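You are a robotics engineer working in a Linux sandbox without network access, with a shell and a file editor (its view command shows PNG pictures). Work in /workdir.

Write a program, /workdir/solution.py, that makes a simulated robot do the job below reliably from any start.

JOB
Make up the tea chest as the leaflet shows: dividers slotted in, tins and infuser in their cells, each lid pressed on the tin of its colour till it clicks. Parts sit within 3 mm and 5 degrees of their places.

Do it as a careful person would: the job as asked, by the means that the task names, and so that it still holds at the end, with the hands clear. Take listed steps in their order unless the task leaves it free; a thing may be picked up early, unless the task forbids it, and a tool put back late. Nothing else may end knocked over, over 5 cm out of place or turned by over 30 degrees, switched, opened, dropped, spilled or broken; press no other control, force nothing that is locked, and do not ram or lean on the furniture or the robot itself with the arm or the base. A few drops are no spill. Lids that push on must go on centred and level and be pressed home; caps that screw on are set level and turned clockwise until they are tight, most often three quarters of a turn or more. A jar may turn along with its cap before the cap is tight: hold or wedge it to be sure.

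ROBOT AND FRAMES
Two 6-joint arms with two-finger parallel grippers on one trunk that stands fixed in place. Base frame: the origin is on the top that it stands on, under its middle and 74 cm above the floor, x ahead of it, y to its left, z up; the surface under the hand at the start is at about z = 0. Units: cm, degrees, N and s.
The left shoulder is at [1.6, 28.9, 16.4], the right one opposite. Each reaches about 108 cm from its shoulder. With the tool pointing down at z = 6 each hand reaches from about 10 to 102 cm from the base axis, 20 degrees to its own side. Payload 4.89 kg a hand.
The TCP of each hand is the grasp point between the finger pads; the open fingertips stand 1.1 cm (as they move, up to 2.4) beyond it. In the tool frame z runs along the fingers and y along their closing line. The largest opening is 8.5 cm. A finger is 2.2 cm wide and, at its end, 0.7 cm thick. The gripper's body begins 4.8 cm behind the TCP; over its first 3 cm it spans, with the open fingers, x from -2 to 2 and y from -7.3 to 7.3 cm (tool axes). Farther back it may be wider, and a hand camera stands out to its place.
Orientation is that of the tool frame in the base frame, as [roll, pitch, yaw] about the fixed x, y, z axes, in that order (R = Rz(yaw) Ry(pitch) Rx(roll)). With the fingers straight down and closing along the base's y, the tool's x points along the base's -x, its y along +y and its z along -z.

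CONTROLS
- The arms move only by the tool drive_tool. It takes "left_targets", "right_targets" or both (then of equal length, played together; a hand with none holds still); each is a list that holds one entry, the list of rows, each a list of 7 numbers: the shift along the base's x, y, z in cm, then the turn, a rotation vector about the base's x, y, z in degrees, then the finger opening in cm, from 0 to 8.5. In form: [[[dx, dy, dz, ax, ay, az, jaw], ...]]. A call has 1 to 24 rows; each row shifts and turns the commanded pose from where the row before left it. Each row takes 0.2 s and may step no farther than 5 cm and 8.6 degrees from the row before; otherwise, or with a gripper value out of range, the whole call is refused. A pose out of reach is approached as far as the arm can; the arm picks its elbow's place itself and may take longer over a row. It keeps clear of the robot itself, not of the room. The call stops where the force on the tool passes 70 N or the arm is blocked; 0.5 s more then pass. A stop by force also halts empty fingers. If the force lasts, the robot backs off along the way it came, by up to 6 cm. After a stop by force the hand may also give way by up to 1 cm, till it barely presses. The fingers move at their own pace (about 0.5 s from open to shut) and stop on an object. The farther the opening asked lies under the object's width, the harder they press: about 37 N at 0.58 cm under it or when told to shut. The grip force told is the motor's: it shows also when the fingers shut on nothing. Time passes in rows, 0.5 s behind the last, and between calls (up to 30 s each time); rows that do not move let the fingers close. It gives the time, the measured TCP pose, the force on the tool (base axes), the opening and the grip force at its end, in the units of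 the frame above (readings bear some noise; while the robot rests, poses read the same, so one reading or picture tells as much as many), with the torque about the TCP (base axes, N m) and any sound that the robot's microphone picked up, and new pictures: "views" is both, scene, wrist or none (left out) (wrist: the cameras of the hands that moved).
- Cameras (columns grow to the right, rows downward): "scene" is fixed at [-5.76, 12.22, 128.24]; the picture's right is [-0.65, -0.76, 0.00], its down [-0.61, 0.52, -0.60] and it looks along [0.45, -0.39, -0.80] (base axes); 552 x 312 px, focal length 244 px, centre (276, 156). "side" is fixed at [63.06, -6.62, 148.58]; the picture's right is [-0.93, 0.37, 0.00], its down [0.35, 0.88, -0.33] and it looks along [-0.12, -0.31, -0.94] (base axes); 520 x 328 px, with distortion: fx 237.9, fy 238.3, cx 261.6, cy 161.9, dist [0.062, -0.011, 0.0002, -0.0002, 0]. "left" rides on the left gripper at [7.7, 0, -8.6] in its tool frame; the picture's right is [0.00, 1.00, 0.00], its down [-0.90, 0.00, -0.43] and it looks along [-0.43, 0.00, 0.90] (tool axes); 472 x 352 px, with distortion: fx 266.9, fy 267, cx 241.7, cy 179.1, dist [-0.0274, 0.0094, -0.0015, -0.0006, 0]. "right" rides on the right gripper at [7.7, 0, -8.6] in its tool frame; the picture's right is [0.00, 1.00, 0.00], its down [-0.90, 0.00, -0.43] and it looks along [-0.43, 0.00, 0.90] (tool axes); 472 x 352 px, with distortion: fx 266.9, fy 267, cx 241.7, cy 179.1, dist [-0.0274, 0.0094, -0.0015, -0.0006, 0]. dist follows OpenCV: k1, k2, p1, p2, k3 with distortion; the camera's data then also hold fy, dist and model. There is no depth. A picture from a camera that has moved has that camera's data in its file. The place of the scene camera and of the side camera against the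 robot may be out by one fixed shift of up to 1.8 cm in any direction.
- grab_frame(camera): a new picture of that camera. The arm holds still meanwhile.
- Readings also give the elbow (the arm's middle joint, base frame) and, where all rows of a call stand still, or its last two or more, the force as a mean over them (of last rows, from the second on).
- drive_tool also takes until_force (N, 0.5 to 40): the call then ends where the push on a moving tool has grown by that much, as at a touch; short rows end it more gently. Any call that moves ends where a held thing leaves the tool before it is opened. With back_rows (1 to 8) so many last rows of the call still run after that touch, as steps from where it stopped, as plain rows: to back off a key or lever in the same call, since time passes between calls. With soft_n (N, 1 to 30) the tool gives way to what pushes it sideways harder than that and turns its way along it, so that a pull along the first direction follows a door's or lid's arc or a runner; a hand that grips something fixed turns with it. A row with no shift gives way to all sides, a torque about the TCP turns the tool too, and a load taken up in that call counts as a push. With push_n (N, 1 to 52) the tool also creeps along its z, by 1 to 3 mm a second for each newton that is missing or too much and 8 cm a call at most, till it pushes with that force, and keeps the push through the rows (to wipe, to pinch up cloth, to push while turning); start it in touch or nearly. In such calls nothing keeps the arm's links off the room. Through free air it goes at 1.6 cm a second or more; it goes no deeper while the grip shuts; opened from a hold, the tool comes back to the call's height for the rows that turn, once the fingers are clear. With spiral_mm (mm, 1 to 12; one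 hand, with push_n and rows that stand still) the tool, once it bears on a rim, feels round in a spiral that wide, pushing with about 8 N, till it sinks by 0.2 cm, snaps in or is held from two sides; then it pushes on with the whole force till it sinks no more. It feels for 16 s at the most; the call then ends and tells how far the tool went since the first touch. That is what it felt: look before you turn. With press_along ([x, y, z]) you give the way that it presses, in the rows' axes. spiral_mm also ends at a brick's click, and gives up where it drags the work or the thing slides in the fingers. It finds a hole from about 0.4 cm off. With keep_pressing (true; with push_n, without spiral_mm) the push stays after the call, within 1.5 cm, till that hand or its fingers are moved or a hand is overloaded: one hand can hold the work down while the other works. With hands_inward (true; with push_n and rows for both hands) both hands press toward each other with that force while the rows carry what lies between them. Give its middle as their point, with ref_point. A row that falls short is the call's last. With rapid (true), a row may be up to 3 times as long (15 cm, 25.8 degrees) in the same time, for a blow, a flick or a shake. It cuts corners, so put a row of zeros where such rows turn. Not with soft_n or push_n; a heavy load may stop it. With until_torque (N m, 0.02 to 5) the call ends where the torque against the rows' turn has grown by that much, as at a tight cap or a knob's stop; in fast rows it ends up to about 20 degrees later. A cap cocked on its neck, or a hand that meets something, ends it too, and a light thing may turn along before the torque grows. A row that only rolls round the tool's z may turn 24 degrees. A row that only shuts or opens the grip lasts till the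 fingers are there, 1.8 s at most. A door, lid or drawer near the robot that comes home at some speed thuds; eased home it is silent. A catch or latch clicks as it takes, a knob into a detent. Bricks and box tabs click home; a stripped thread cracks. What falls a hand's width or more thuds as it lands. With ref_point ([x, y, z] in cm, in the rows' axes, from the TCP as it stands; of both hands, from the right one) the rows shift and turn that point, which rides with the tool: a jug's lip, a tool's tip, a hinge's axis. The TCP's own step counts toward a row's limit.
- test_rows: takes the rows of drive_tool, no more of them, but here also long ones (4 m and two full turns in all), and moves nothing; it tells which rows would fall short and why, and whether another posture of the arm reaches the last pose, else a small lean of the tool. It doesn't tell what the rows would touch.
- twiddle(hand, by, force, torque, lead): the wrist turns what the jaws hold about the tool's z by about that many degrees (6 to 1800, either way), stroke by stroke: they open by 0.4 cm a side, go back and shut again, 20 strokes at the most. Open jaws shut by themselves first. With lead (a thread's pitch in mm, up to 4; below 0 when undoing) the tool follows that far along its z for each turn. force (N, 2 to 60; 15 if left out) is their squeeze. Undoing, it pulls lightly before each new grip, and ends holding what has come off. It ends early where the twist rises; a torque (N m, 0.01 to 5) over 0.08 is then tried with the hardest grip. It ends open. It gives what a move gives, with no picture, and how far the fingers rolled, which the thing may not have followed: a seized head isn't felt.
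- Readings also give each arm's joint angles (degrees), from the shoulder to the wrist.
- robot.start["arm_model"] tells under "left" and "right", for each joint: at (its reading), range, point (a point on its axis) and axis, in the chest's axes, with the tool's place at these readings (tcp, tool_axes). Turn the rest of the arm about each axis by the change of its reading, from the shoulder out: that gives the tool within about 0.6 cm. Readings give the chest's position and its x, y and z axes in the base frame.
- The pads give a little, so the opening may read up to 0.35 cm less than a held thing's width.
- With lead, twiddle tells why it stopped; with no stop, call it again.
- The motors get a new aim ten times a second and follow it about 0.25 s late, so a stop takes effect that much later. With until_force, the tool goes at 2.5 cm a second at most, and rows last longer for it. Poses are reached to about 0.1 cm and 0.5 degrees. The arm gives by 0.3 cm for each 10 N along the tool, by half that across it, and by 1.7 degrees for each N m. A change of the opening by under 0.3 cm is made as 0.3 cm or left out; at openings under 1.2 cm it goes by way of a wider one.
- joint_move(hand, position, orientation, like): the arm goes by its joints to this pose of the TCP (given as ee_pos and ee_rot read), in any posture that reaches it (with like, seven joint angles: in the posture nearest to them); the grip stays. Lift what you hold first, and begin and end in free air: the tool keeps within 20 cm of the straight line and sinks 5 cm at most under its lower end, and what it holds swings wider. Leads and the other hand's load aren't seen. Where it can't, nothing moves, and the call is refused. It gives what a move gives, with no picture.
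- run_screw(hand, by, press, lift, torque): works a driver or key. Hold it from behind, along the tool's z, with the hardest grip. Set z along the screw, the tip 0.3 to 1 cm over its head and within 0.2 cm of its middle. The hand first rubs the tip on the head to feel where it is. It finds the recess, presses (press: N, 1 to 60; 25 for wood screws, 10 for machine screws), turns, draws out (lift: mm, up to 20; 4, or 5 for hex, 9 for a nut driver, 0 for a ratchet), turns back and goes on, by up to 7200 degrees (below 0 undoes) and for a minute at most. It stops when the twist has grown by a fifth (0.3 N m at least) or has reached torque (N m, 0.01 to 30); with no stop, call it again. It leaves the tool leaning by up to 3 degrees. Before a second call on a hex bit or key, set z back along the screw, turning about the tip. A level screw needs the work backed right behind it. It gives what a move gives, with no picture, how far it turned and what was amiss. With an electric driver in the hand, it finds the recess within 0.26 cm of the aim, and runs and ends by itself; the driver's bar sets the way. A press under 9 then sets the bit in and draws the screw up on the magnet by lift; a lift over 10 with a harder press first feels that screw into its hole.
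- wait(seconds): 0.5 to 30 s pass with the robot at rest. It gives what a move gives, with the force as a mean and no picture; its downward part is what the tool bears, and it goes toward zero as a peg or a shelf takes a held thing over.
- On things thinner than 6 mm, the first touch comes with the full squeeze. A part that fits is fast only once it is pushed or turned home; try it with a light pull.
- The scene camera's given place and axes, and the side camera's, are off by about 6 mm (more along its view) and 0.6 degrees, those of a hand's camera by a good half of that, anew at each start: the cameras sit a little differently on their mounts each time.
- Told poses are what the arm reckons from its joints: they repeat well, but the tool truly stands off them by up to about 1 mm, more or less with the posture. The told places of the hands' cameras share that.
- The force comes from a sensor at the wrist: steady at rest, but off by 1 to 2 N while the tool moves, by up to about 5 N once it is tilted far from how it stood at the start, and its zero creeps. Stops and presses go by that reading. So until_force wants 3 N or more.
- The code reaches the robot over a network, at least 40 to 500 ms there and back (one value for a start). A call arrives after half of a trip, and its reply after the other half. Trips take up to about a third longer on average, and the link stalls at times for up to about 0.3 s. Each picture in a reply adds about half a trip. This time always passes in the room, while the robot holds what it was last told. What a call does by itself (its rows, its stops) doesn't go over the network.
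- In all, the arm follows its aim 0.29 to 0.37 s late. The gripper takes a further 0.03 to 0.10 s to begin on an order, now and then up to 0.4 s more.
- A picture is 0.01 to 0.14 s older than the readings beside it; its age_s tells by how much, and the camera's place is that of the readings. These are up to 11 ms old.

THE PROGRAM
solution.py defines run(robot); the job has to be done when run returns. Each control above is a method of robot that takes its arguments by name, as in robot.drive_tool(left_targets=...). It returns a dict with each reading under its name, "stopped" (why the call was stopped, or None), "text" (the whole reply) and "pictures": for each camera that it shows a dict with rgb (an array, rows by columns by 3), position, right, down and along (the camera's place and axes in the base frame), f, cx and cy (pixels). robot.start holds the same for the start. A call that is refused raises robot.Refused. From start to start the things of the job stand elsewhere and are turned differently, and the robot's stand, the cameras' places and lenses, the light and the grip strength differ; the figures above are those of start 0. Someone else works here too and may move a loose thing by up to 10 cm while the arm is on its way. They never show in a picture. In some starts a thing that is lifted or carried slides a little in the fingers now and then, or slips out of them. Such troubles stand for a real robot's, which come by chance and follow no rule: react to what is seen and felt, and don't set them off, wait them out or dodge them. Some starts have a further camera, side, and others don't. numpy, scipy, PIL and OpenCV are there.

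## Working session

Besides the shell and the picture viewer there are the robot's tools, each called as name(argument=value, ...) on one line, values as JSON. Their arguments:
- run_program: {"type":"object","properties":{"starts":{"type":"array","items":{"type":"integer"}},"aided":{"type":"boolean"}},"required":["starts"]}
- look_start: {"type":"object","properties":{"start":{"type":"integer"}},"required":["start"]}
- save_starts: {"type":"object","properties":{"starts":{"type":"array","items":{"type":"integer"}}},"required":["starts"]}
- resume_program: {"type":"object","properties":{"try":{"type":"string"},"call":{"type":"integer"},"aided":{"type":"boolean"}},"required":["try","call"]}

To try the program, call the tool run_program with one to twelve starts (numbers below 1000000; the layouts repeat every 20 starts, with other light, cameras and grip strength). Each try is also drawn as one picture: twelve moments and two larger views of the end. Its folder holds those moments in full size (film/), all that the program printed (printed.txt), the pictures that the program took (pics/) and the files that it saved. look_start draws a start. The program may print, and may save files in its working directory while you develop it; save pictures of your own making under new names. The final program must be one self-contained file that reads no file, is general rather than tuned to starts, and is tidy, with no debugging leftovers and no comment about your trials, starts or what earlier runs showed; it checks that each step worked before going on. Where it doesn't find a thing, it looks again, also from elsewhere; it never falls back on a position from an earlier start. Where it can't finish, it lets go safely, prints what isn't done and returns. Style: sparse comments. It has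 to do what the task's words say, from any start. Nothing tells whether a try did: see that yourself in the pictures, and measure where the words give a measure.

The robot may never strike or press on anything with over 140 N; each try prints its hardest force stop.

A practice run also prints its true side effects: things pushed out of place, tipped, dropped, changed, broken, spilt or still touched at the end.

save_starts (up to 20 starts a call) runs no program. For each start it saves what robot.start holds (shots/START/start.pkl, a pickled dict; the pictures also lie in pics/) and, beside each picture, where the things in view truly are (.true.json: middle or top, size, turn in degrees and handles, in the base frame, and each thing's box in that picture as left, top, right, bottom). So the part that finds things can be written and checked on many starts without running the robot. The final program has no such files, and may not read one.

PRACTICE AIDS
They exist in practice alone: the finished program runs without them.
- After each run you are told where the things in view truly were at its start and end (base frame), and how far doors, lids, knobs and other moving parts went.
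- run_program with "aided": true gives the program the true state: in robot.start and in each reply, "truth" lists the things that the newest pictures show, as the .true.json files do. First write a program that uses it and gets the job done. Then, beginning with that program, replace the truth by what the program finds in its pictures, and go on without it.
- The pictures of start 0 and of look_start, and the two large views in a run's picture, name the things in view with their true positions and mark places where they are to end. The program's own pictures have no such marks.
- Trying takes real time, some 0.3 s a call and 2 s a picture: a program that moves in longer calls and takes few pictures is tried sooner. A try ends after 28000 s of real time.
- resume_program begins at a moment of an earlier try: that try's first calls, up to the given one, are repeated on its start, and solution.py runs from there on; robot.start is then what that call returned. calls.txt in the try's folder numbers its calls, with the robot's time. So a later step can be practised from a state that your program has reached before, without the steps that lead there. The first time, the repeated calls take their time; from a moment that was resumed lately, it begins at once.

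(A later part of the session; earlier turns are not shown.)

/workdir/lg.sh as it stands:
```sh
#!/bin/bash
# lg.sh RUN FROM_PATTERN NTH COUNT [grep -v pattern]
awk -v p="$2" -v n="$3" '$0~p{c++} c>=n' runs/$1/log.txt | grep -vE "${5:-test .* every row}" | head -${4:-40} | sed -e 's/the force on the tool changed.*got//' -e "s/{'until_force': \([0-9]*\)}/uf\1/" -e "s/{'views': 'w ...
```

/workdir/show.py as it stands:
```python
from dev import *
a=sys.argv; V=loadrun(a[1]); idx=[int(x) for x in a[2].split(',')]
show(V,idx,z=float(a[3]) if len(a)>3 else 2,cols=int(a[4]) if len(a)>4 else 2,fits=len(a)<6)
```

```bash
cd /workdir; ls runs | tail -3; grep -n "PRINT\|^PUT\|^LEVEL\|^PICK" runs/034_start50/log.txt | head -30; ./lg.sh 034_start50 '^PUT' 1 200 'test .* every row|fit ' | sed -n 1,150p | cut -c1-170
```

```text
033_start58
033_start59
034_start50
187:PICK long divider
211:PUT long divider
242:PICK short divider
265:PUT short divider
285:PRINT short divider: it slid in the fingers
290:LEVEL short divider
324:PUT short divider
352:PRINT short divider: it did not go in
356:LEVEL short divider
388:PUT short divider
411:PRINT short divider: it did not go in
415:LEVEL short divider
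447:PUT short divider
474:PRINT short divider: it did not go in
492:LEVEL short divider
529:PUT short divider
562:PICK short divider
586:PUT short divider
618:PICK red tin
642:PUT red tin
672:PICK blue tin
695:PUT blue tin
726:PICK green tin
749:PUT green tin
779:PICK red lid
819:PUT red lid
855:PICK blue lid
895:PUT blue lid
932:PICK green lid
956:PUT green lid
PUT long divider
 #66 t174 r 24 [-14.73 23.82 3.75] -> [29.82 -5.88 10.36 17.4 19.3 0.1 ] w 0.47 g 30.5 F [0.3, -0.3, 0.5] 
 #67 t175 r 2 [-0.25 0.4 0. ] -> [29.55 -5.49 10.33 18.8 19. -0.3 ] w 0.47 g 29.7 F [0.3, -0.7, 0.7] 
 #68 t176 r 2 [0. 0. 0.] pic -> [29.56 -5.49 10.33 18.8 19. -0.3 ] w 0.47 g 30.0 F [0.2, -0.9, 0.5] 
 view 18 ([ 0.02, -0.04, -0.03]), 'tilt', 0, [6.1, 10.1])
 APPARENT long divider held [ 0.01 -0.01 -0. 0.94]
 #69 t178 r 5 [-0.03 -0.03 0.08] -> [29.58 -5.5 10.42 19.5 19.2 0.2 ] w 0.47 g 29.9 F [0.5, -0.5, 0.4] 
 #70 t179 r 1 [-0.04 -0.03 -0.28] uf5 -> [29.54 -5.51 10.19 19.4 18.6 -0. ] w 0.47 g 30.1 F [-0.1, -0.3, 0.4] 
 #71 t180 r 6 [ 0. 0. -0.85] -> [29.46 -5.53 9.28 19.3 18.7 -0. ] w 0.47 g 29.9 F [0.2, 0.2, 0.8] 
 #72 t182 r 6 [ 0.04 -0.01 0.01] -> [29.51 -5.53 9.3 19.4 18.6 0.1 ] w 0.47 g 30.7 F [0.3, -0.1, 1.3] 
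 settled in 2 miss [[-0.001, -0.028, -0.057], [-0.007, -0.011, 0.039]] [-0.19 0.25 -0.06]
 #73 t185 r 8 [ 0. 0. -0.9] uf4 -> [29.52 -5.53 8.4 19.4 18.6 0.1 ] w 0.47 g 29.6 F [-0.4, -0.3, 1.0] 
 #74 t189 r 20 [ 0. 0. -3.96] uf12 -> [29.54 -5.51 5.01 19.4 19. 0.1 ] w 0.47 g 30.0 F [0.6, -0.5, 1.7] STOP 20 (right hand): 
 #75 t191 r 3 [0. 0. 0.] -> [29.54 -5.51 5.01 19.4 19. 0.1 ] w 1.0 g 0.0 F [0.4, 0.1, 1.5] 
 #76 t193 r 6 [0. 0. 6.] -> [29.5 -5.53 10.97 19.4 19. 0.1 ] w 1.0 g 0.1 F [0.4, 0.0, 0.7] 
 #77 t194 r 2 [0. 0. 0.] pic -> [29.5 -5.52 10.97 19.4 19. 0.1 ] w 3.48 g 0.1 F [0.7, 0.2, 0.7] 
 view 19
 APPARENT long divider CHECK [ 0. -0.03 -0. 0.95]
PICK short divider
 #79 t200 r 24 [ 4.04 -21.99 -0.38] -> [ 33.54 -27.53 10.63 -90.3 -0.2 0.1 ] w 3.0 g 0.0 F [0.6, 0.1, -0.3] 
 #80 t201 r 2 [0. 0. 0.] pic -> [ 33.54 -27.52 10.63 -90.3 -0.2 0.1 ] w 3.0 g 0.1 F [0.3, -0.4, 0.1] 
 view 20
 #81 t203 r 5 [-0.01 0.02 -0.52] -> [ 33.52 -27.54 10.11 -90.8 -0.2 0.1 ] w 1.88 g 0.1 F [0.7, 0.2, 0.1] 
 #82 t206 r 11 [ 0.01 0.02 -5.01] uf6 -> [ 33.5 -27.52 4.99 -90.3 -0.2 0.1 ] w 1.88 g 0.1 F [0.8, 0.7, -0.3] 
 #83 t207 r 3 [0. 0. 0.] -> [ 33.5 -27.52 4.99 -90.3 -0.2 0.1 ] w 0.47 g 30.4 F [1.0, 0.4, 0.4] 
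 #84 t208 r 2 [0. 0. 0.] pic -> [ 33.5 -27.52 4.99 -90.3 -0.2 0.1 ] w 0.47 g 30.5 F [1.0, 0.5, 0.4] 
 view 21 ([0.01, 0.01, 0.01]), 'tilt', 0, [0.8, 4.8])
 APPARENT short divider held [0.02 0. 0. 0.93]
 #85 t210 r 4 [0. 0. 1.6] uf14 -> [ 33.5 -27.52 6.64 -90.3 -0.2 0. ] w 0.47 g 30.0 F [0.3, -0.1, -0.1] 
PUT short divider
 #87 t216 r 24 [-3.38 10.6 4.01] -> [ 30.11 -16.93 10.59 21.6 -0.4 0.1 ] w 0.47 g 30.3 F [1.4, -0.1, 0.0] 
 #88 t219 r 16 [-2.63 8.25 0. ] -> [ 27.41 -8.71 10.57 109.1 -0.2 -0.1 ] w 0.47 g 29.8 F [1.0, -0.1, -0.1] 
 TILTED {'name': 'short divider', 'centre': [26.7, -6.5, 8.1], 'size': [12.4, 0.5, 4.0], 'yaw': 109.0, 'tilt': 4, 'foot_top_z': [5.6, 10.5]}
 #89 t220 r 1 [ 0.08 0.04 -0.17] uf8 -> [ 27.49 -8.63 10.47 109.1 -0.2 -0.1 ] w 0.47 g 30.6 F [0.6, -0.3, 0.4] 
 TILTED {'name': 'short divider', 'centre': [26.8, -6.5, 8.0], 'size': [12.4, 0.5, 4.0], 'yaw': 109.0, 'tilt': 5, 'foot_top_z': [5.5, 10.4]}
 #90 t221 r 2 [0. 0. 0.] pic -> [ 27.49 -8.63 10.46 109.1 -0.2 -0.1 ] w 0.47 g 30.2 F [0.9, -0.3, 0.1] 
 view 22 ([ 0.06, -0.03, -0.26]), 'tilt', 5, [5.5, 10.4])
 APPARENT short divider held [ 0.08 0.01 -0. 0.68]
PRINT short divider: it slid in the fingers
RECOVER short divider
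 #91 t223 r 3 [0. 0. 0.] -> [ 27.49 -8.63 10.46 109.1 -0.2 -0.1 ] w 0.47 g 30.1 F [0.8, -0.4, 0.6] 
 #92 t225 r 6 [0. 0. 6.] -> [ 27.47 -8.63 16.39 109. -0.2 -0. ] w 0.47 g 30.5 F [0.1, -0.4, -0.8] 
 TILTED {'name': 'short divider', 'centre': [26.7, -6.5, 13.7], 'size': [12.4, 0.5, 4.0], 'yaw': 109.0, 'tilt': 7, 'foot_top_z': [11.0, 16.5]}
LEVEL short divider
 #94 t227 r 5 [ 0.03 -0.02 -2.95] -> [ 27.49 -8.65 13.5 109.1 -0.2 -0.1 ] w 0.47 g 29.9 F [0.7, 0.5, 0.8] 
 TILTED {'name': 'short divider', 'centre': [26.8, -6.5, 10.8], 'size': [12.4, 0.5, 4.0], 'yaw': 109.0, 'tilt': 7, 'foot_top_z': [8.1, 13.6]}
 #95 t228 r 2 [0. 0. 0.] pic -> [ 27.49 -8.65 13.5 109.1 -0.2 -0.1 ] w 0.47 g 30.0 F [0.7, 0.6, 1.0] 
 view 23 ([ 0.06, -0.01, -0.5 ]), 'tilt', 7, [8.1, 13.6])
 #96 t230 r 7 [-5.92 -2.1 -2.04] -> [ 21.6 -10.73 11.47 109. -0.2 -0.1 ] w 0.47 g 29.9 F [0.8, 0.3, 0.6] 
 TILTED {'name': 'short divider', 'centre': [20.9, -8.6, 8.8], 'size': [12.4, 0.5, 4.0], 'yaw': 109.0, 'tilt': 7, 'foot_top_z': [6.1, 11.5]}
 #97 t234 r 19 [-0.01 -0.01 -4.52] uf20 -> [ 21.67 -10.67 9.13 109.1 -0.5 0. ] w 0.47 g 30.1 F [1.1, -0.1, 1.2] STOP 14 (right hand): 
 #98 t235 r 5 [0. 0. 1.] -> [ 21.59 -10.76 10.11 109. -0.5 -0. ] w 0.47 g 30.6 F [0.5, 0.0, -0.1] 
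 #99 t236 r 2 [0. 0. 0.] pic -> [ 21.59 -10.76 10.11 109. -0.5 -0. ] w 0.47 g 30.4 F [0.9, -0.1, 0.0] 
 view 24 ([-0.03, -0.02, 0.07]), 'tilt', 0, [5.8, 9.8])
 APPARENT short divider held [-0. 0. 0. 0.87]
PUT short divider
 #101 t239 r 11 [5.9 2.01 0.73] -> [ 27.5 -8.75 10.85 109.6 -0.1 -0.2 ] w 0.47 g 29.9 F [0.9, 0.0, -1.0] 
 #102 t240 r 1 [ 0.01 0.02 -0.22] uf8 -> [ 27.53 -8.67 10.64 109. -0.5 0.1 ] w 0.47 g 30.0 F [0.4, -0.7, 0.6] 
 #103 t241 r 2 [0. 0. 0.] pic -> [ 27.52 -8.68 10.64 109.1 -0.5 0.1 ] w 0.47 g 30.2 F [0.5, -0.6, 0.5] 
 view 25 ([ 0.02, -0.02, 0.04]), 'tilt', 0, [6.3, 10.3])
 APPARENT short divider held [-0. -0.01 0. 0.85]
 #104 t243 r 5 [-0.04 0.03 -0.01] -> [ 27.52 -8.68 10.64 109.1 -0.5 0.1 ] w 0.47 g 29.8 F [0.7, -0.2, 0.2] 
 #105 t244 r 1 [-0.03 -0.01 -0.31] uf5 -> [ 27.45 -8.71 10.31 109.1 -0.5 0. ] w 0.47 g 30.0 F [0.7, 0.9, -0.5] 
 #106 t246 r 6 [ 0. 0. -0.85] -> [ 27.47 -8.69 9.5 109.5 -0.5 0. ] w 0.47 g 30.0 F [0.4, 0.4, 0.4] 
 #107 t248 r 6 [ 0.01 0.01 -0.02] -> [ 27.46 -8.71 9.47 108.9 -0.4 0.3 ] w 0.47 g 30.0 F [1.2, -0.3, 0.4] 
 #108 t250 r 6 [0.02 0.03 0. ] -> [ 27.49 -8.68 9.49 109.4 -0.4 0.2 ] w 0.47 g 29.9 F [-0.1, 0.4, -0.3] 
 #109 t252 r 6 [ 0. 0.01 -0.01] -> [ 27.49 -8.64 9.44 109.1 -0.4 0.2 ] w 0.47 g 30.5 F [0.8, 0.6, -0.2] 
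 #110 t254 r 6 [-0. -0.03 0.03] -> [ 27.44 -8.72 9.48 109.2 -0.5 0. ] w 0.47 g 30.4 F [0.6, 0.1, -0.1] 
 #111 t256 r 6 [ 0.03 0.02 -0.01] -> [ 27.53 -8.64 9.44 109.3 -0.3 0.3 ] w 0.47 g 30.6 F [0.4, -0.1, 0.1] 
 #112 t258 r 6 [-0.03 -0.02 0.03] -> [ 27.49 -8.68 9.49 109. -0.4 0.2 ] w 0.47 g 29.9 F [0.1, -0.3, -0.2] 
 settled in 7 miss [[-0.027, -0.003, -0.003], [0.007, 0.008, -0.024]] [ 0.16 -0.16 0.17]
 #113 t259 r 8 [ 0. 0. -0.9] uf4 -> [ 27.51 -8.66 9.11 109. -0.4 0.2 ] w 0.47 g 30.8 F [1.0, 0.1, 0.6] STOP 6 (right hand): 
PRINT short divider: it did not go in
RECOVER short divider
 #114 t261 r 3 [0. 0. 0.] -> [ 27.51 -8.66 9.11 109. -0.4 0.2 ] w 0.47 g 30.2 F [0.9, -0.1, 0.6] 
 #115 t263 r 6 [0. 0. 6.] -> [ 27.48 -8.7 15.11 109. -0.4 0.2 ] w 0.47 g 30.4 F [0.6, -0.1, -0.4] 
LEVEL short divider
 #117 t264 r 5 [-0.01 0. -1.49] -> [ 27.48 -8.69 13.66 109. -0.6 -0.1 ] w 0.47 g 30.0 F [0.3, 0.0, -0.2] 
 #118 t266 r 2 [0. 0. 0.] pic -> [ 27.48 -8.69 13.66 109. -0.6 -0.1 ] w 0.47 g 30.2 F [0.2, 0.0, -0.2] 
 view 26 ([-0.05, -0.02, 0.12]), 'tilt', 0, [9.3, 13.4])
 #119 t268 r 7 [-5.93 -2.08 -2.04] -> [ 21.53 -10.8 11.62 109. -0.4 0.1 ] w 0.47 g 29.7 F [0.4, 0.2, -0.1] 
 #120 t271 r 19 [ 0.01 0.02 -4.51] uf20 -> [ 21.62 -10.74 9.13 109. -0.4 0.1 ] w 0.47 g 30.4 F [0.7, -0.1, 2.1] STOP 15 (right hand): 
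 #121 t273 r 5 [0. 0. 1.] -> [ 21.62 -10.75 10.1 109. -0.4 0.1 ] w 0.47 g 30.2 F [0.3, 0.1, 0.3] 
 #122 t274 r 2 [0. 0. 0.] pic -> [ 21.62 -10.75 10.1 109. -0.4 0.1 ] w 0.47 g 30.0 F [0.5, 0.2, 0.1] 
 view 27 ([-0.08, -0.04, 0.1 ]), 'tilt', 0, [5.8, 9.8])
 APPARENT short divider held [-0. 0. -0. 0.86]
PUT short divider
 #124 t277 r 11 [5.88 2.03 0.74] -> [ 27.38 -8.75 10.85 109.5 -0.5 -0.2 ] w 0.47 g 29.9 F [-0.2, -0.1, 0.1] 
 #125 t278 r 1 [ 0.08 0.03 -0.22] uf8 -> [ 27.45 -8.68 10.62 109.5 -0.5 -0.1 ] w 0.47 g 30.3 F [0.6, -0.1, 0.1] 
 #126 t279 r 2 [0. 0. 0.] pic -> [ 27.45 -8.68 10.63 109.5 -0.5 -0.2 ] w 0.47 g 30.1 F [0.4, -0.1, -0.5] 
 view 28 ([-0. , -0.04, 0.07]), 'tilt', 0, [6.3, 10.3])
 APPARENT short divider held [-0. -0.01 -0. 0.87]
 #127 t281 r 5 [ 0.02 -0.01 0.02] -> [ 27.52 -8.72 10.62 109. -0.5 -0.1 ] w 0.47 g 30.6 F [0.2, -0.5, 0.2] 
 #128 t282 r 1 [-0. 0. -0.28] uf5 -> [ 27.54 -8.71 10.41 109. -0.5 -0.2 ] w 0.47 g 29.2 F [0.0, -0.1, 0.2] 
 #129 t284 r 6 [ 0. 0. -0.85] -> [ 27.55 -8.69 9.52 109.4 -0.3 0.3 ] w 0.47 g 30.2 F [0.5, 0.0, 0.5] 
 #130 t286 r 6 [-0.01 -0.01 -0.01] -> [ 27.53 -8.72 9.57 109.1 -0.4 0.2 ] w 0.47 g 30.4 F [0.7, -0.4, 0.6] 
 settled in 2 miss [[-0.002, 0.004, -0.073], [-0.007, 0.002, -0.073]] [ 0.03 -0.09 -0.02]
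 #131 t288 r 8 [ 0. 0. -0.9] uf4 -> [ 27.52 -8.72 9.12 109.1 -0.4 0.2 ] w 0.47 g 30.5 F [0.5, 0.2, 0.5] STOP 6 (right hand): 
PRINT short divider: it did not go in
RECOVER short divider
 #132 t289 r 3 [0. 0. 0.] -> [ 27.52 -8.72 9.11 109.1 -0.4 0.2 ] w 0.47 g 29.7 F [0.5, 0.2, 0.9] 
 #133 t291 r 6 [0. 0. 6.] -> [ 27.52 -8.72 15.07 109.1 -0.4 0.2 ] w 0.47 g 30.0 F [0.4, -0.4, -0.9] 
LEVEL short divider
 #135 t293 r 5 [-0. 0. -1.44] -> [ 27.53 -8.74 13.69 109.1 -0.4 0.1 ] w 0.47 g 30.2 F [0.0, -0.1, 0.2] 
 #136 t294 r 2 [0. 0. 0.] pic -> [ 27.53 -8.75 13.69 109.1 -0.4 0.1 ] w 0.47 g 30.5 F [0.4, -0.1, 0.6] 
 view 29 ([ 0.01, -0.06, 0.11]), 'tilt', 0, [9.4, 13.4])
 #137 t296 r 7 [-5.95 -2.05 -2.03] -> [ 21.55 -10.73 11.61 109.1 -0.4 0.2 ] w 0.47 g 30.0 F [-0.2, -0.6, 0.0] 
 #138 t300 r 18 [ 0.02 -0.04 -4.47] uf20 -> [ 21.6 -10.73 9.12 109.1 -0.4 0.1 ] w 0.47 g 30.1 F [0.5, 0.7, 1.5] STOP 15 (right hand): 
 #139 t302 r 5 [0. 0. 1.] -> [ 21.57 -10.75 10.09 109.1 -0.4 0.1 ] w 0.47 g 30.2 F [0.8, -0.1, -0.5] 
 #140 t303 r 2 [0. 0. 0.] pic -> [ 21.56 -10.75 10.09 109.1 -0.4 0.1 ] w 0.47 g 30.3 F [0.9, -0.1, -0.4] 
 view 30 ([-0.02, -0.06, 0.09]), 'tilt', 0, [5.8, 9.8])
 APPARENT short divider held [-0. -0. -0. 0.82]
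PUT short divider
 #142 t306 r 11 [5.95 2.04 0.74] -> [ 27.53 -8.74 10.84 109.1 -0.4 0.1 ] w 0.47 g 29.7 F [0.0, -0.2, 0.1] 
 #143 t307 r 1 [ 0. 0.03 -0.22] uf8 -> [ 27.43 -8.68 10.62 109.1 -0.4 0.2 ] w 0.47 g 31.1 F [0.7, -0.5, -0.2] 
 #144 t308 r 2 [0. 0. 0.] pic -> [ 27.44 -8.68 10.63 109.1 -0.4 0.2 ] w 0.47 g 30.0 F [0.3, -0.1, -0.5] 
 view 31 ([ 0.01, -0.02, 0.05]), 'tilt', 0, [6.3, 10.3])
 APPARENT short divider held [ 0. -0.01 0. 0.83]
 #145 t310 r 5 [-0.02 -0.09 -0.01] -> [ 27.52 -8.74 10.63 109.1 -0.4 0.2 ] w 0.47 g 30.1 F [0.4, 0.1, -0.2] 
 #146 t310 r 1 [-0. -0.04 -0.31] uf5 -> [ 27.47 -8.81 10.32 109.1 -0.4 0.1 ] w 0.47 g 29.5 F [0.5, 0.0, -0.2] 
 #147 t312 r 6 [ 0. 0. -0.85] -> [ 27.45 -8.8 9.52 109.2 -0.4 0.2 ] w 0.47 g 30.1 F [0.7, -0.1, 0.2] 
 #148 t314 r 6 [ 0.06 0.01 -0.05] -> [ 27.54 -8.8 9.46 109.1 -0.5 0. ] w 0.47 g 30.4 F [0.4, -0.3, 0.2] 
 #149 t316 r 6 [-0.02 -0. -0. ] -> [ 27.53 -8.79 9.38 109.2 -0.5 -0.1 ] w 0.47 g 30.4 F [0.0, -0.1, 0.3] 
 #150 t318 r 6 [-0.02 -0.01 0.06] -> [ 27.48 -8.8 9.45 109.2 -0.3 0.3 ] w 0.47 g 29.6 F [0.1, -0.3, -0.3] 
 #151 t320 r 6 [0.04 0.01 0.01] -> [ 27.57 -8.8 9.49 109.2 -0.4 0.2 ] w 0.47 g 29.8 F [0.7, 0.4, -0.3] 
 #152 t322 r 6 [-0.03 0.01 -0.02] -> [ 27.52 -8.78 9.5 109. -0.4 0.1 ] w 0.47 g 29.8 F [0.5, -0.1, 0.2] 
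 settled in 6 miss [[-0.024, -0.02, -0.04], [0.006, -0.01, -0.04]] [0. 0. 0.15]
 #153 t324 r 8 [ 0. 0. -0.9] uf4 -> [ 27.53 -8.78 9.12 109. -0.4 0.1 ] w 0.47 g 30.3 F [0.1, 0.1, 1.3] STOP 6 (right hand): 
PRINT short divider: it did not go in
RECOVER short divider
 #154 t325 r 3 [0. 0. 0.] -> [ 27.53 -8.78 9.12 109. -0.4 0.1 ] w 0.47 g 29.9 F [0.6, -0.1, 1.3] 
 #155 t327 r 6 [0. 0. 6.] -> [ 27.48 -8.79 15.1 109. -0.4 0.1 ] w 0.47 g 30.4 F [0.6, 0.5, -0.3] 
FIND chest
 #156 t332 r 21 [ 8.5 -41.21 10.89] -> [ 35.92 -50.01 26.1 -0.2 0.2 -0.5 ] w 0.47 g 30.4 F [0.5, 0.3, 0.1] 
 #158 t337 l 21 [ -3.44 -48.6 0.87] -> [32.67 1.51 26.93 -0.3 24.8 0.1 ] w 8.53 g 0.1 F [1.6, 0.7, 1.4] 
 #159 t338 l 2 [0. 0. 0.] pic -> [32.67 1.52 26.93 -0.3 24.8 0. ] w 8.53 g 0.0 F [1.5, 0.7, 1.1] 
 view 32
 #161 t341 l 9 [ 4.96 -14.01 0. ] -> [ 37.59 -12.48 26.95 -0.3 24.8 0.1 ] w 8.53 g 0.0 F [1.0, 0.6, 1.8] 
 #162 t342 l 2 [0. 0. 0.] pic -> [ 37.58 -12.48 26.95 -0.3 24.8 0. ] w 8.53 g 0.1 F [1.0, 0.7, 1.6] 
 view 33
RECOGNISE chest 
LEVEL short divider
 #163 t348 l 24 [-1.6 62.49 -0.95] -> [36.04 50.02 26.11 -0.1 0.2 -0.1 ] w 8.53 g 0.2 F [0.0, -0.1, 0.5] 
 #164 t349 l 1 [0. 0. 0.] -> [36.04 50. 26.1 -0.1 0.2 0. ] w 8.53 g 0.1 F [-0.3, 0.1, 0.7] 
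 #166 t354 r 21 [ -8.38 41.3 -12.4 ] -> [ 27.51 -8.72 13.67 109.3 -0.4 -0. ] w 0.47 g 30.1 F [0.6, 0.0, -0.1] 
 TILTED {'name': 'short divider', 'centre': [26.8, -6.6, 11.1], 'size': [12.4, 0.5, 4.0], 'yaw': 109.0, 'tilt': 4, 'foot_top_z': [8.7, 13.5]}
 #167 t355 r 2 [0. 0. 0.] pic -> [ 27.5 -8.74 13.66 109.3 -0.3 -0. ] w 0.47 g 30.5 F [0.5, -0.1, -0.4] 
 TILTED {'name': 'short divider', 'centre': [26.8, -6.6, 11.1], 'size': [12.4, 0.5, 4.0], 'yaw': 109.0, 'tilt': 4, 'foot_top_z': [8.6, 13.5]}
 view 34 ([ 0.05, -0.05, -0.18]), 'tilt', 4, [8.6, 13.5])
 #168 t357 r 7 [-5.96 -2.04 -2.04] -> [ 21.62 -10.8 11.57 109.2 -0.3 -0. ] w 0.47 g 29.6 F [0.3, -0.3, -0.2] 
```

```bash
cd /workdir; grep -n "fit Chest" runs/034_start50/log.txt | sed 's/  */ /g' | awk '{k=$4; if (k!=p) print; p=k}' | cut -c1-150 | head -50; ./lg.sh 034_start50 '^PUT' 6 70 'test .* every row|fit ' | grep -E "settled|uf4|uf12|PRINT|PUT|APPARENT" | cut -c1-150; ls runs/033_start50/pics | grep png | sed -n 20,75p | tr '\n' ' '
```

```text
30: fit Chest [0, 1, 2] [29.12 -5.6 0.05 19.18 0. 0. ] d [ 0.02 -0.08 0.05 0. 0. 0.58] share 0.66 seen 1192
58: fit Chest [6] [29.7 -5.47 0.04 19.12 0. 0. ] d [ 0.02 -0. 0. 0. 0. 0. ] share 0.89 seen 458
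59: fit Chest [7] [29.66 -5.48 0.04 19.12 0. 0. ] d [-0.01 -0. 0. 0. 0. 0. ] share 0.91 seen 467
60: fit Chest [8] [29.68 -5.47 0.04 19.12 0. 0. ] d [0.01 0. 0. 0. 0. 0. ] share 0.87 seen 460
61: fit Chest [9] [29.68 -5.47 0.04 19.12 0. 0. ] d [-0. 0.01 0. 0. 0. 0. ] share 0.90 seen 472
62: fit Chest [10] [29.68 -5.47 0.04 19.12 0. 0. ] d [0. 0. 0. 0. 0. 0.] share 0.89 seen 464
85: fit Chest [3, 4, 5, 11, 12, 13, 14, 15] [29.67 -5.49 -0.03 19.31 0. 0. ] d [-0.01 -0.01 -0.07 0. 0. 0.19] share 0.83 seen 3444
87: fit Chest [11] [29.69 -5.47 -0.07 19.31 0. 0. ] d [0.03 0.02 0. 0. 0. 0. ] share 0.82 seen 463
88: fit Chest [12] [29.65 -5.5 -0.07 19.31 0. 0. ] d [-0.01 -0.02 0. 0. 0. 0. ] share 0.85 seen 461
89: fit Chest [13] [29.66 -5.49 -0.07 19.31 0. 0. ] d [-0. -0. 0. 0. 0. 0.] share 0.85 seen 441
90: fit Chest [14] [29.67 -5.47 -0.07 19.31 0. 0. ] d [0. 0.01 0. 0. 0. 0. ] share 0.84 seen 429
91: fit Chest [15] [29.66 -5.49 -0.07 19.31 0. 0. ] d [-0.01 -0.01 0. 0. 0. 0. ] share 0.85 seen 452
217: fit Chest [18] [29.65 -5.49 -0.05 19.31 0. 0. ] d [-0.02 -0. 0.01 0. 0. 0.01] share 0.90 seen 264
274: fit Chest [22] [29.65 -5.49 -0.05 19.16 0. 0. ] d [ 0. -0. 0.01 0. 0. -0.15] share 0.81 seen 312
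296: fit Chest [23] [29.65 -5.51 -0.05 19.2 0. 0. ] d [ 0.01 -0.02 -0.01 0. 0. 0.02] share 0.80 seen 350
330: fit Chest [25] [29.61 -5.48 -0.06 19.17 0. 0. ] d [-0.04 0.03 -0.01 0. 0. -0.03] share 0.79 seen 316
361: fit Chest [26] [29.64 -5.5 -0.07 19.16 0. 0. ] d [ 0.02 -0.01 -0.01 0. 0. -0.01] share 0.79 seen 352
394: fit Chest [28] [29.66 -5.51 -0.06 19.06 0. 0. ] d [ 0.02 -0.01 0.02 0. 0. -0.1 ] share 0.80 seen 316
420: fit Chest [29] [29.66 -5.5 -0.06 19.17 0. 0. ] d [0.01 0.01 0. 0. 0. 0.09] share 0.80 seen 352
453: fit Chest [31] [29.62 -5.51 -0.07 19.15 0. 0. ] d [-0.04 -0.01 -0.01 0. 0. -0.02] share 0.80 seen 315
489: fit Chest [32, 33] [29.7 -5.5 -0.01 19.17 0. 0. ] d [-0.02 0.03 -0.01 0. 0. -0.68] share 0.87 seen 931
501: fit Chest [34] [29.64 -5.49 -0.04 19.18 0. 0. ] d [-0.05 0.01 -0.03 0. 0. 0.01] share 0.79 seen 350
535: fit Chest [36] [29.65 -5.49 -0.05 19.18 0. 0. ] d [ 0.01 -0. -0.01 0. 0. 0. ] share 0.80 seen 316
593: fit Chest [40] [29.67 -5.47 -0.04 19.12 0. 0. ] d [ 0.02 0.02 0.02 0. 0. -0.06] share 0.85 seen 311
648: fit Chest [44] [29.73 -5.5 -0.03 19.31 0. 0. ] d [ 0.06 -0.03 0.01 0. 0. 0.2 ] share 0.85 seen 292
701: fit Chest [48] [29.67 -5.47 -0.02 19.07 0. 0. ] d [-0.06 0.03 0.01 0. 0. -0.24] share 0.92 seen 196
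755: fit Chest [52] [29.67 -5.45 -0.02 19.05 0. 0. ] d [ 0.01 0.02 0. 0. 0. -0.02] share 0.96 seen 160
1021: fit Chest [68] [29.72 -5.47 -0.02 19.14 0. 0. ] d [ 0.04 -0.02 0. 0. 0. 0.08] share 0.96 seen 199
1076: fit Chest [72] [29.68 -5.43 -0.02 19.12 0. 0. ] d [-0.04 0.04 0. 0. 0. -0.05] share 0.85 seen 134
1255: fit Chest [84] [29.68 -5.48 -0.03 19.17 0. 0. ] d [ 0. -0.04 -0. 0. 0. 0.04] share 0.96 seen 104
PUT short divider
 APPARENT short divider held [-0. -0.01 0. 0.85]
 settled in 4 miss [[-0.033, -0.003, 0.009], [0.003, 0.01, 0.009]] [ 0. -0. 0.18]
 #182 t381 r 8 [ 0. 0. -0.9] uf4 -> [ 27.51 -8.66 8.64 109. -0.5 0. ] w 0.47 g 29.9 F [0.3, -0.4, 0.0] 
 #183 t386 r 20 [ 0. 0. -3.95] uf12 -> [ 27.55 -8.63 5.18 109. -0.5 0. ] w 0.47 g 30.5 F [0.4, 0.0, 0.4] STOP 20 (right hand): 
 APPARENT short divider CHECK [-0. 0.02 0. 0.92]
 APPARENT short divider held [ 0.04 -0. 0. 0.97]
PUT short divider
 APPARENT short divider held [0.04 0.01 0. 0.86]
 settled in 2 miss [[0.008, 0.024, 0.03], [-0.01, 0.018, -0.013]] [ 0.12 0.25 -0.09]
 #205 t430 r 8 [ 0. 0. -0.9] uf4 -> [ 33.29 -6.68 8.55 109.2 0.2 -0.2 ] w 0.47 g 30.3 F [0.9, -0.2, 0.1] 
 #206 t435 r 20 [ 0. 0. -3.96] uf12 -> [ 33.34 -6.64 5.11 109.2 0.2 -0.2 ] w 0.47 g 30.1 F [1.2, 0.1, 1.4] STOP 20 (right hand): 
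 APPARENT short divider CHECK [-0. 0.05 0. 0.94]
 APPARENT red tin held [-0.06 -0.02 0.01 0.69]
PUT red tin
 APPARENT red tin held [-0.05 0. -0.05 0.67]
072_right.png 079_right.png 083_right.png 089_right.png 101_right.png 107_right.png 112_right.png 123_right.png 127_right.png 131_right.png 138_right.png 149_right.png 153_right.png 158_right.png 170_right.png 174_right.png 179_right.png 191_left.png 194_left.png 200_right.png 204_right.png 208_right.png 222_right.png 227_right.png 231_right.png 243_right.png 247_right.png 251_right.png 263_right.png 267_right.png 271_right.png 284_left.png 288_left.png 293_right.png 297_right.png 302_right.png 312_right.png 317_right.png 321_right.png 333_right.png 338_right.png 342_right.png 355_right.png 360_right.png 364_right.png 372_right.png 377_right.png 381_right.png 387_right.png 400_right.png 404_left.png 408_left.png 414_left.png 422_left.png 425_left.png 429_left.png 
```

```bash
cd /workdir; python show.py 034_start50 25,27 2 2; sed -n 1,80p dev.py
```

```text
import pickle, glob, sys
for f in sorted(glob.glob('/workdir/src/[a-y]_*.py')): exec(open(f).read())
np.set_printoptions(suppress=True,precision=3,linewidth=170)
class FakeArm:
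    def __init__(s,n): s.name=n; s.mount=MOUNT.copy(); s.gain=np.ones(3)
def load(path):
    o=pickle.load(open(path,'rb')); arms={n:FakeArm(n) for n in ('left','right')}
    V=[]
    for d in o:
        v=View(arms[d['arm']],d['pic'],d['tool'],d['jaw']); v.tag=d.get('tag'); v.truth=d.get('truth'); v.raw=d['pic']['rgb']; v.jaw=d['jaw']; V.append(v)
    return arms,V
def tpose(t): return pose(t['centre'][0],t['centre'][1],t['foot_top_z'][0],t['yaw'])
def truth(V,name):
    for v in V:
        for t in v.truth:
            if t['name']==name: return tpose(t)
def draw(v,items,others=(),z=3,crop=None,mask=False,gamma=1):
    im=cv2.resize(v.raw[:,:,::-1],None,fx=z,fy=z,interpolation=cv2.INTER_CUBIC)
    if gamma!=1: im=(255*(im/255.)**gamma).astype(np.uint8)
    if mask:
        m=cv2.resize((v.room>0).astype(np.uint8),None,fx=z,fy=z,interpolation=cv2.INTER_NEAREST)
        cs,_=cv2.findContours(m,cv2.RETR_LIST,cv2.CHAIN_APPROX_NONE); cv2.drawContours(im,cs,-1,(255,0,255),1)
    allu=[]
    for sh,T in items:
        P,uv,n,w=v.edges(sh,T,others); allu.append(uv)
        for p in (uv+.5)*z-.5: cv2.circle(im,(int(p[0]*16),int(p[1]*16)),16,(255,255,0),-1,cv2.LINE_AA,4)
    if crop:
        c=(v.project(apply(items[0][1],(0,0,items[0][0].half[2]*1.3)))*z).astype(int); h=crop*z
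        im=cv2.copyMakeBorder(im,2000,2000,2000,2000,0)[2000+c[1]-h:2000+c[1]+h,2000+c[0]-h:2000+c[0]+h]
    return im
def sheet(ims,cols,name='a'):
    ims=list(ims)
    while len(ims)%cols: ims.append(ims[0]*0)
    cv2.imwrite(f'/workdir/v/{name}.png',np.vstack([np.hstack(ims[i:i+cols]) for i in range(0,len(ims),cols)]))
def calib(arms,V,verbose=False):
    C=truth(V,'wooden tea chest'); out={}
    for n,a in arms.items():
        vs=[v for v in V if v.arm is a and v.tag in ('chest','survey')]
        T,sh,seen=fit(vs,Chest(),C,reaches=(12,8,5,3,2,2),calibrate=True)
        for v in V: v.mask_fingers()
        T,sh,seen=fit(vs,Chest(),T,reaches=(2,2),calibrate=True)
        out[n]=T
        if verbose:
            print(n,unpose(T),'share %.2f'%sh,gap(np.eye(4),inv(MOUNT)@a.mount))
            print('   ',np.array([gap(T,fit([v],Chest(),T,reaches=(2,2))[0])[[0,1,5]] for v in vs]).T.round(3).tolist())
    return out
def mk(name,half):
    return {'Chest':Chest,'Tin':Tin,'Lid':Lid,'Infuser':Infuser}[name]() if name!='Divider' else Divider(2*half,(-3.05,3.05) if half>8 else ())
def loadrun(d):
    o=pickle.load(open(f'/workdir/runs/{d}/views.pkl','rb')); V=[]
    for x in o:
        a=FakeArm(x['arm']); a.mount=x['mount']; v=View(a,x['pic'],x['tool'],x['jaw']); v.raw=x['pic']['rgb']; v.truth=x['truth']; v.fits=x['fits']; v.world=x['world']; v.n=len(V); V.append(v)
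    return V
def show(V,idx,z=2,cols=2,fits=True,name='a',gamma=.85):
    ims=[]
    for i in idx:
        v=V[i]; im=draw(v,[(mk(f[0],f[1]),f[3]) for f in v.fits] if fits else [],z=z,gamma=gamma)
        cv2.putText(im,str(i),(5,25),0,.8,(255,255,255),2); ims.append(im)
    sheet(ims,cols,name)
```

View /workdir/v/a.png

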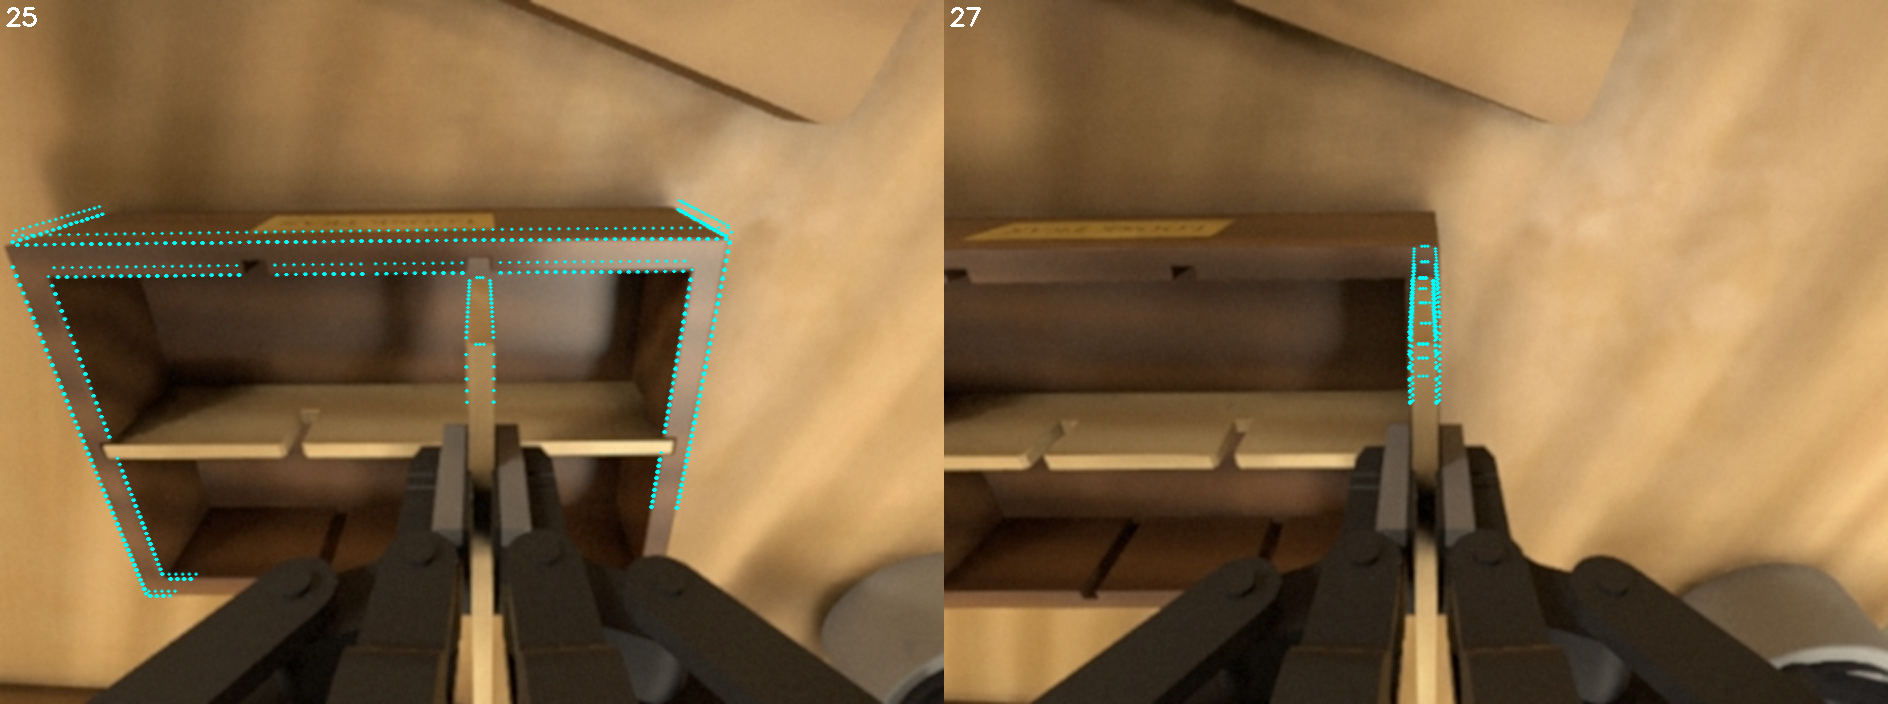

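```bash
cd /workdir; grep -E "^  #(112|113|114|130|131|132|152|153|154) " runs/034_start50/log.txt | sed 's/  */ /g' | cut -c1-170; grep -h -B3 "PRINT.*did not go in" runs/0[12]*/log.txt | grep "until_force" | sed 's/  */ /g' | cut -c1-170 | head -20; grep -l spiral runs/*/solution.py | head; cat rb.py
```

```text
 #112 t258 r 6 [-0.03 -0.02 0.03] -> [ 27.49 -8.68 9.49 109. -0.4 0.2 ] w 0.47 g 29.9 F [0.1, -0.3, -0.2] M [0.05, 0.03, 0.0] 
 #113 t259 r 8 [ 0. 0. -0.9] {'until_force': 4} -> [ 27.51 -8.66 9.11 109. -0.4 0.2 ] w 0.47 g 30.8 F [1.0, 0.1, 0.6] M [0.03, 0.12, 0.01] stopped in row 6 (right hand): 
 #114 t261 r 3 [0. 0. 0.] -> [ 27.51 -8.66 9.11 109. -0.4 0.2 ] w 0.47 g 30.2 F [0.9, -0.1, 0.6] M [0.04, 0.11, 0.01] 
 #130 t286 r 6 [-0.01 -0.01 -0.01] -> [ 27.53 -8.72 9.57 109.1 -0.4 0.2 ] w 0.47 g 30.4 F [0.7, -0.4, 0.6] M [0.06, 0.09, 0.02] 
 #131 t288 r 8 [ 0. 0. -0.9] {'until_force': 4} -> [ 27.52 -8.72 9.12 109.1 -0.4 0.2 ] w 0.47 g 30.5 F [0.5, 0.2, 0.5] M [-0.01, 0.05, 0.01] stopped in row 6 (right hand)
 #132 t289 r 3 [0. 0. 0.] -> [ 27.52 -8.72 9.11 109.1 -0.4 0.2 ] w 0.47 g 29.7 F [0.5, 0.2, 0.9] M [-0.03, 0.07, 0.01] 
 #152 t322 r 6 [-0.03 0.01 -0.02] -> [ 27.52 -8.78 9.5 109. -0.4 0.1 ] w 0.47 g 29.8 F [0.5, -0.1, 0.2] M [0.05, 0.06, 0.01] 
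 #153 t324 r 8 [ 0. 0. -0.9] {'until_force': 4} -> [ 27.53 -8.78 9.12 109. -0.4 0.1 ] w 0.47 g 30.3 F [0.1, 0.1, 1.3] M [0.0, 0.01, -0.01] stopped in row 6 (right hand): 
 #154 t325 r 3 [0. 0. 0.] -> [ 27.53 -8.78 9.12 109. -0.4 0.1 ] w 0.47 g 29.9 F [0.6, -0.1, 1.3] M [0.02, 0.1, -0.02] 
 #124 t309 r 5 [ 0. 0. -1.] {'until_force': 4} -> [ 33.31 -6.7 9.11 109. -0.3 -0.2 ] w 0.48 g 42.0 F [0.0, 0.7, 1.2] M [-0.11, -0.06, 0.02] stopped in row 4 (right hand):
 #216 t500 r 5 [ 0. 0. -1.] {'until_force': 4} -> [ 36.1 -10.78 9.1 83.1 -0.1 -0.1 ] w 0.48 g 34.9 F [0.4, -0.7, 0.0] M [0.11, 0.03, 0.0] stopped in row 4 (right hand): t
 #327 t715 r 5 [ 0. 0. -1.] {'until_force': 4} -> [ 35.75 -17.6 9.01 106.6 0. -0.1 ] w 0.48 g 27.9 F [1.2, 0.8, 0.7] M [-0.13, 0.17, -0.02] stopped in row 4 (right hand):
 #346 t746 r 5 [ 0. 0. -1.] {'until_force': 4} -> [ 35.78 -17.59 8.96 106.5 0. 0. ] w 0.48 g 28.0 F [0.9, 0.3, 0.6] M [-0.07, 0.09, -0.01] stopped in row 4 (right hand): 
 #365 t776 r 5 [ 0. 0. -1.] {'until_force': 4} -> [ 35.86 -17.7 8.81 106.5 -0.1 0. ] w 0.48 g 27.8 F [1.3, 1.6, 0.6] M [-0.16, 0.17, 0.0] stopped in row 5 (right hand): t
 #385 t809 r 5 [ 0. 0. -1.] {'until_force': 4} -> [ 35.74 -17.49 8.64 106.7 0.1 0. ] w 0.48 g 27.9 F [0.7, 0.2, -0.3] M [-0.06, 0.15, -0.06] stopped in row 5 (right hand)
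 #552 t1128 r 5 [ 0. 0. -1.] {'until_force': 4} -> [ 29.73 -18.13 8.99 106.4 0. -0.1 ] w 0.48 g 28.4 F [1.3, 0.5, -0.3] M [-0.08, 0.21, -0.02] stopped in row 4 (right han
 #571 t1159 r 5 [ 0. 0. -1.] {'until_force': 4} -> [ 29.76 -18.16 8.81 106.6 -0.5 -0.2 ] w 0.48 g 28.8 F [1.1, 0.5, -0.3] M [-0.11, 0.16, -0.02] stopped in row 5 (right h
 #589 t1188 r 5 [ 0. 0. -1.] {'until_force': 4} -> [ 29.82 -18.18 8.69 106.6 0.3 0.2 ] w 0.48 g 27.9 F [0.9, 0.1, -0.3] M [-0.04, 0.16, -0.02] stopped in row 5 (right han
 #607 t1217 r 5 [ 0. 0. -1.] {'until_force': 4} -> [ 29.72 -18. 8.68 106.5 0.3 0.4 ] w 0.48 g 27.9 F [1.2, 0.2, 0.7] M [-0.04, 0.18, -0.01] stopped in row 4 (right hand):
 #624 t1244 r 5 [ 0. 0. -1.] {'until_force': 4} -> [ 29.74 -18.1 8.54 106.3 0.3 0.6 ] w 0.48 g 28.1 F [1.0, 0.1, 0.2] M [-0.04, 0.17, -0.02] stopped in row 5 (right hand)
 #640 t1270 r 5 [ 0. 0. -1.] {'until_force': 4} -> [ 29.68 -18.1 8.41 106.6 0.3 0.9 ] w 0.48 g 28.1 F [1.0, 0.1, 0.6] M [-0.05, 0.15, -0.02] stopped in row 5 (right hand)
 #660 t1302 r 5 [ 0. 0. -1.] {'until_force': 4} -> [ 29.78 -18.25 8.23 106.6 -0.2 1.3 ] w 0.48 g 28.2 F [1.2, 0.2, 0.8] M [-0.07, 0.18, -0.04] stopped in row 5 (right han
 #679 t1333 r 5 [ 0. 0. -1.] {'until_force': 4} -> [ 29.6 -17.9 8.13 106.5 0.6 1. ] w 0.48 g 28.1 F [1.0, 0.0, 0.5] M [-0.02, 0.16, -0.02] stopped in row 5 (right hand): 
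 #697 t1362 r 5 [ 0. 0. -1.] {'until_force': 4} -> [ 29.78 -18.02 8.02 106.5 0.6 1.3 ] w 0.48 g 28.6 F [0.9, -0.2, 0.9] M [0.04, 0.15, -0.05] stopped in row 4 (right hand
 #714 t1389 r 5 [ 0. 0. -1.] {'until_force': 4} -> [ 29.54 -18.04 7.98 106.5 0.5 1.3 ] w 0.48 g 28.2 F [1.2, 0.1, 1.1] M [0.06, 0.19, -0.05] stopped in row 5 (right hand)
 #732 t1418 r 5 [ 0. 0. -1.] {'until_force': 4} -> [ 29.67 -18.05 7.93 106.4 0.8 1.2 ] w 0.48 g 28.2 F [1.1, 0.7, 1.2] M [-0.1, 0.17, -0.03] stopped in row 4 (right hand)
 #91 t248 r 5 [ 0. 0. -1.] {'until_force': 4} -> [33.28 2.12 8.31 93.8 19.1 0.1 ] w 0.47 g 37.9 F [-0.7, 0.8, -1.3] M [-0.16, -0.13, 0.05] 
 #92 t252 r 20 [ 0. 0. -3.81] {'until_force': 12} -> [33.26 2.18 5.34 93.8 19.7 0.1 ] w 0.47 g 38.1 F [0.0, 1.3, -0.1] M [-0.23, -0.06, 0.03] stopped in row 20 (right han
 #85 t207 r 5 [ 0. 0. -1.] {'until_force': 4} -> [ 33.99 1.51 8.35 127.4 19.1 0.1 ] w 0.48 g 27.5 F [-0.4, 1.0, -0.9] M [-0.15, -0.03, 0.01] 
runs/007_start0/solution.py
runs/008_start0/solution.py
runs/009_start0/solution.py
runs/013_start0/solution.py
runs/014_start0/solution.py
runs/014_start1/solution.py
runs/014_start15/solution.py
runs/014_start4/solution.py
runs/014_start5/solution.py
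runs/014_start9/solution.py
"""rb.py RUN VIEW 'python statements' : solution.py that restores the beliefs at that view and then runs the statements."""
import sys,pickle,glob,numpy as np
run,idx,body=sys.argv[1],int(sys.argv[2]),sys.argv[3]
o=pickle.load(open(f'runs/{run}/views.pkl','rb'))
mounts={x['arm']:x['mount'].tolist() for x in o[:idx+1]}
world=[(n,T.tolist(),c) for n,T,c in o[idx]['world']]
first=next(x['world'] for x in o if all(w[1] is not None for w in x['world']))
stands=[T.tolist() for n,T,c in first]
st=int(run.split('start')[1])%20
am=pickle.load(open(f'shots/{st}/start.pkl','rb'))['arm_model']
am={k:{'point':[list(map(float,am[k]['point'][0]))]} for k in ('left','right')}
src=''.join(open(f).read() for f in sorted(glob.glob('src/[a-z]_*.py')))
src+=f'''
def _run(robot):
    robot.start = dict(robot.start, arm_model={am})
    job = Job(robot)
    left, right = job.arms
    for a in job.arms:
        a.mount = np.array({mounts}[a.name]); a.jaw = a.width
    named = {{t.name: t for t in job.things + job.arms}}
    for t, (n, T, c), S in zip(job.things, {world}, {stands}):
        t.carrier = named.get(c); t.pose = np.array(T); t.done = c is not None and not t.held; t.origin = t.stand = np.array(S)
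    job.front = 48
'''+''.join('    '+l+'\n' for l in body.split('\n'))
open('solution.py','w').write(src)
```

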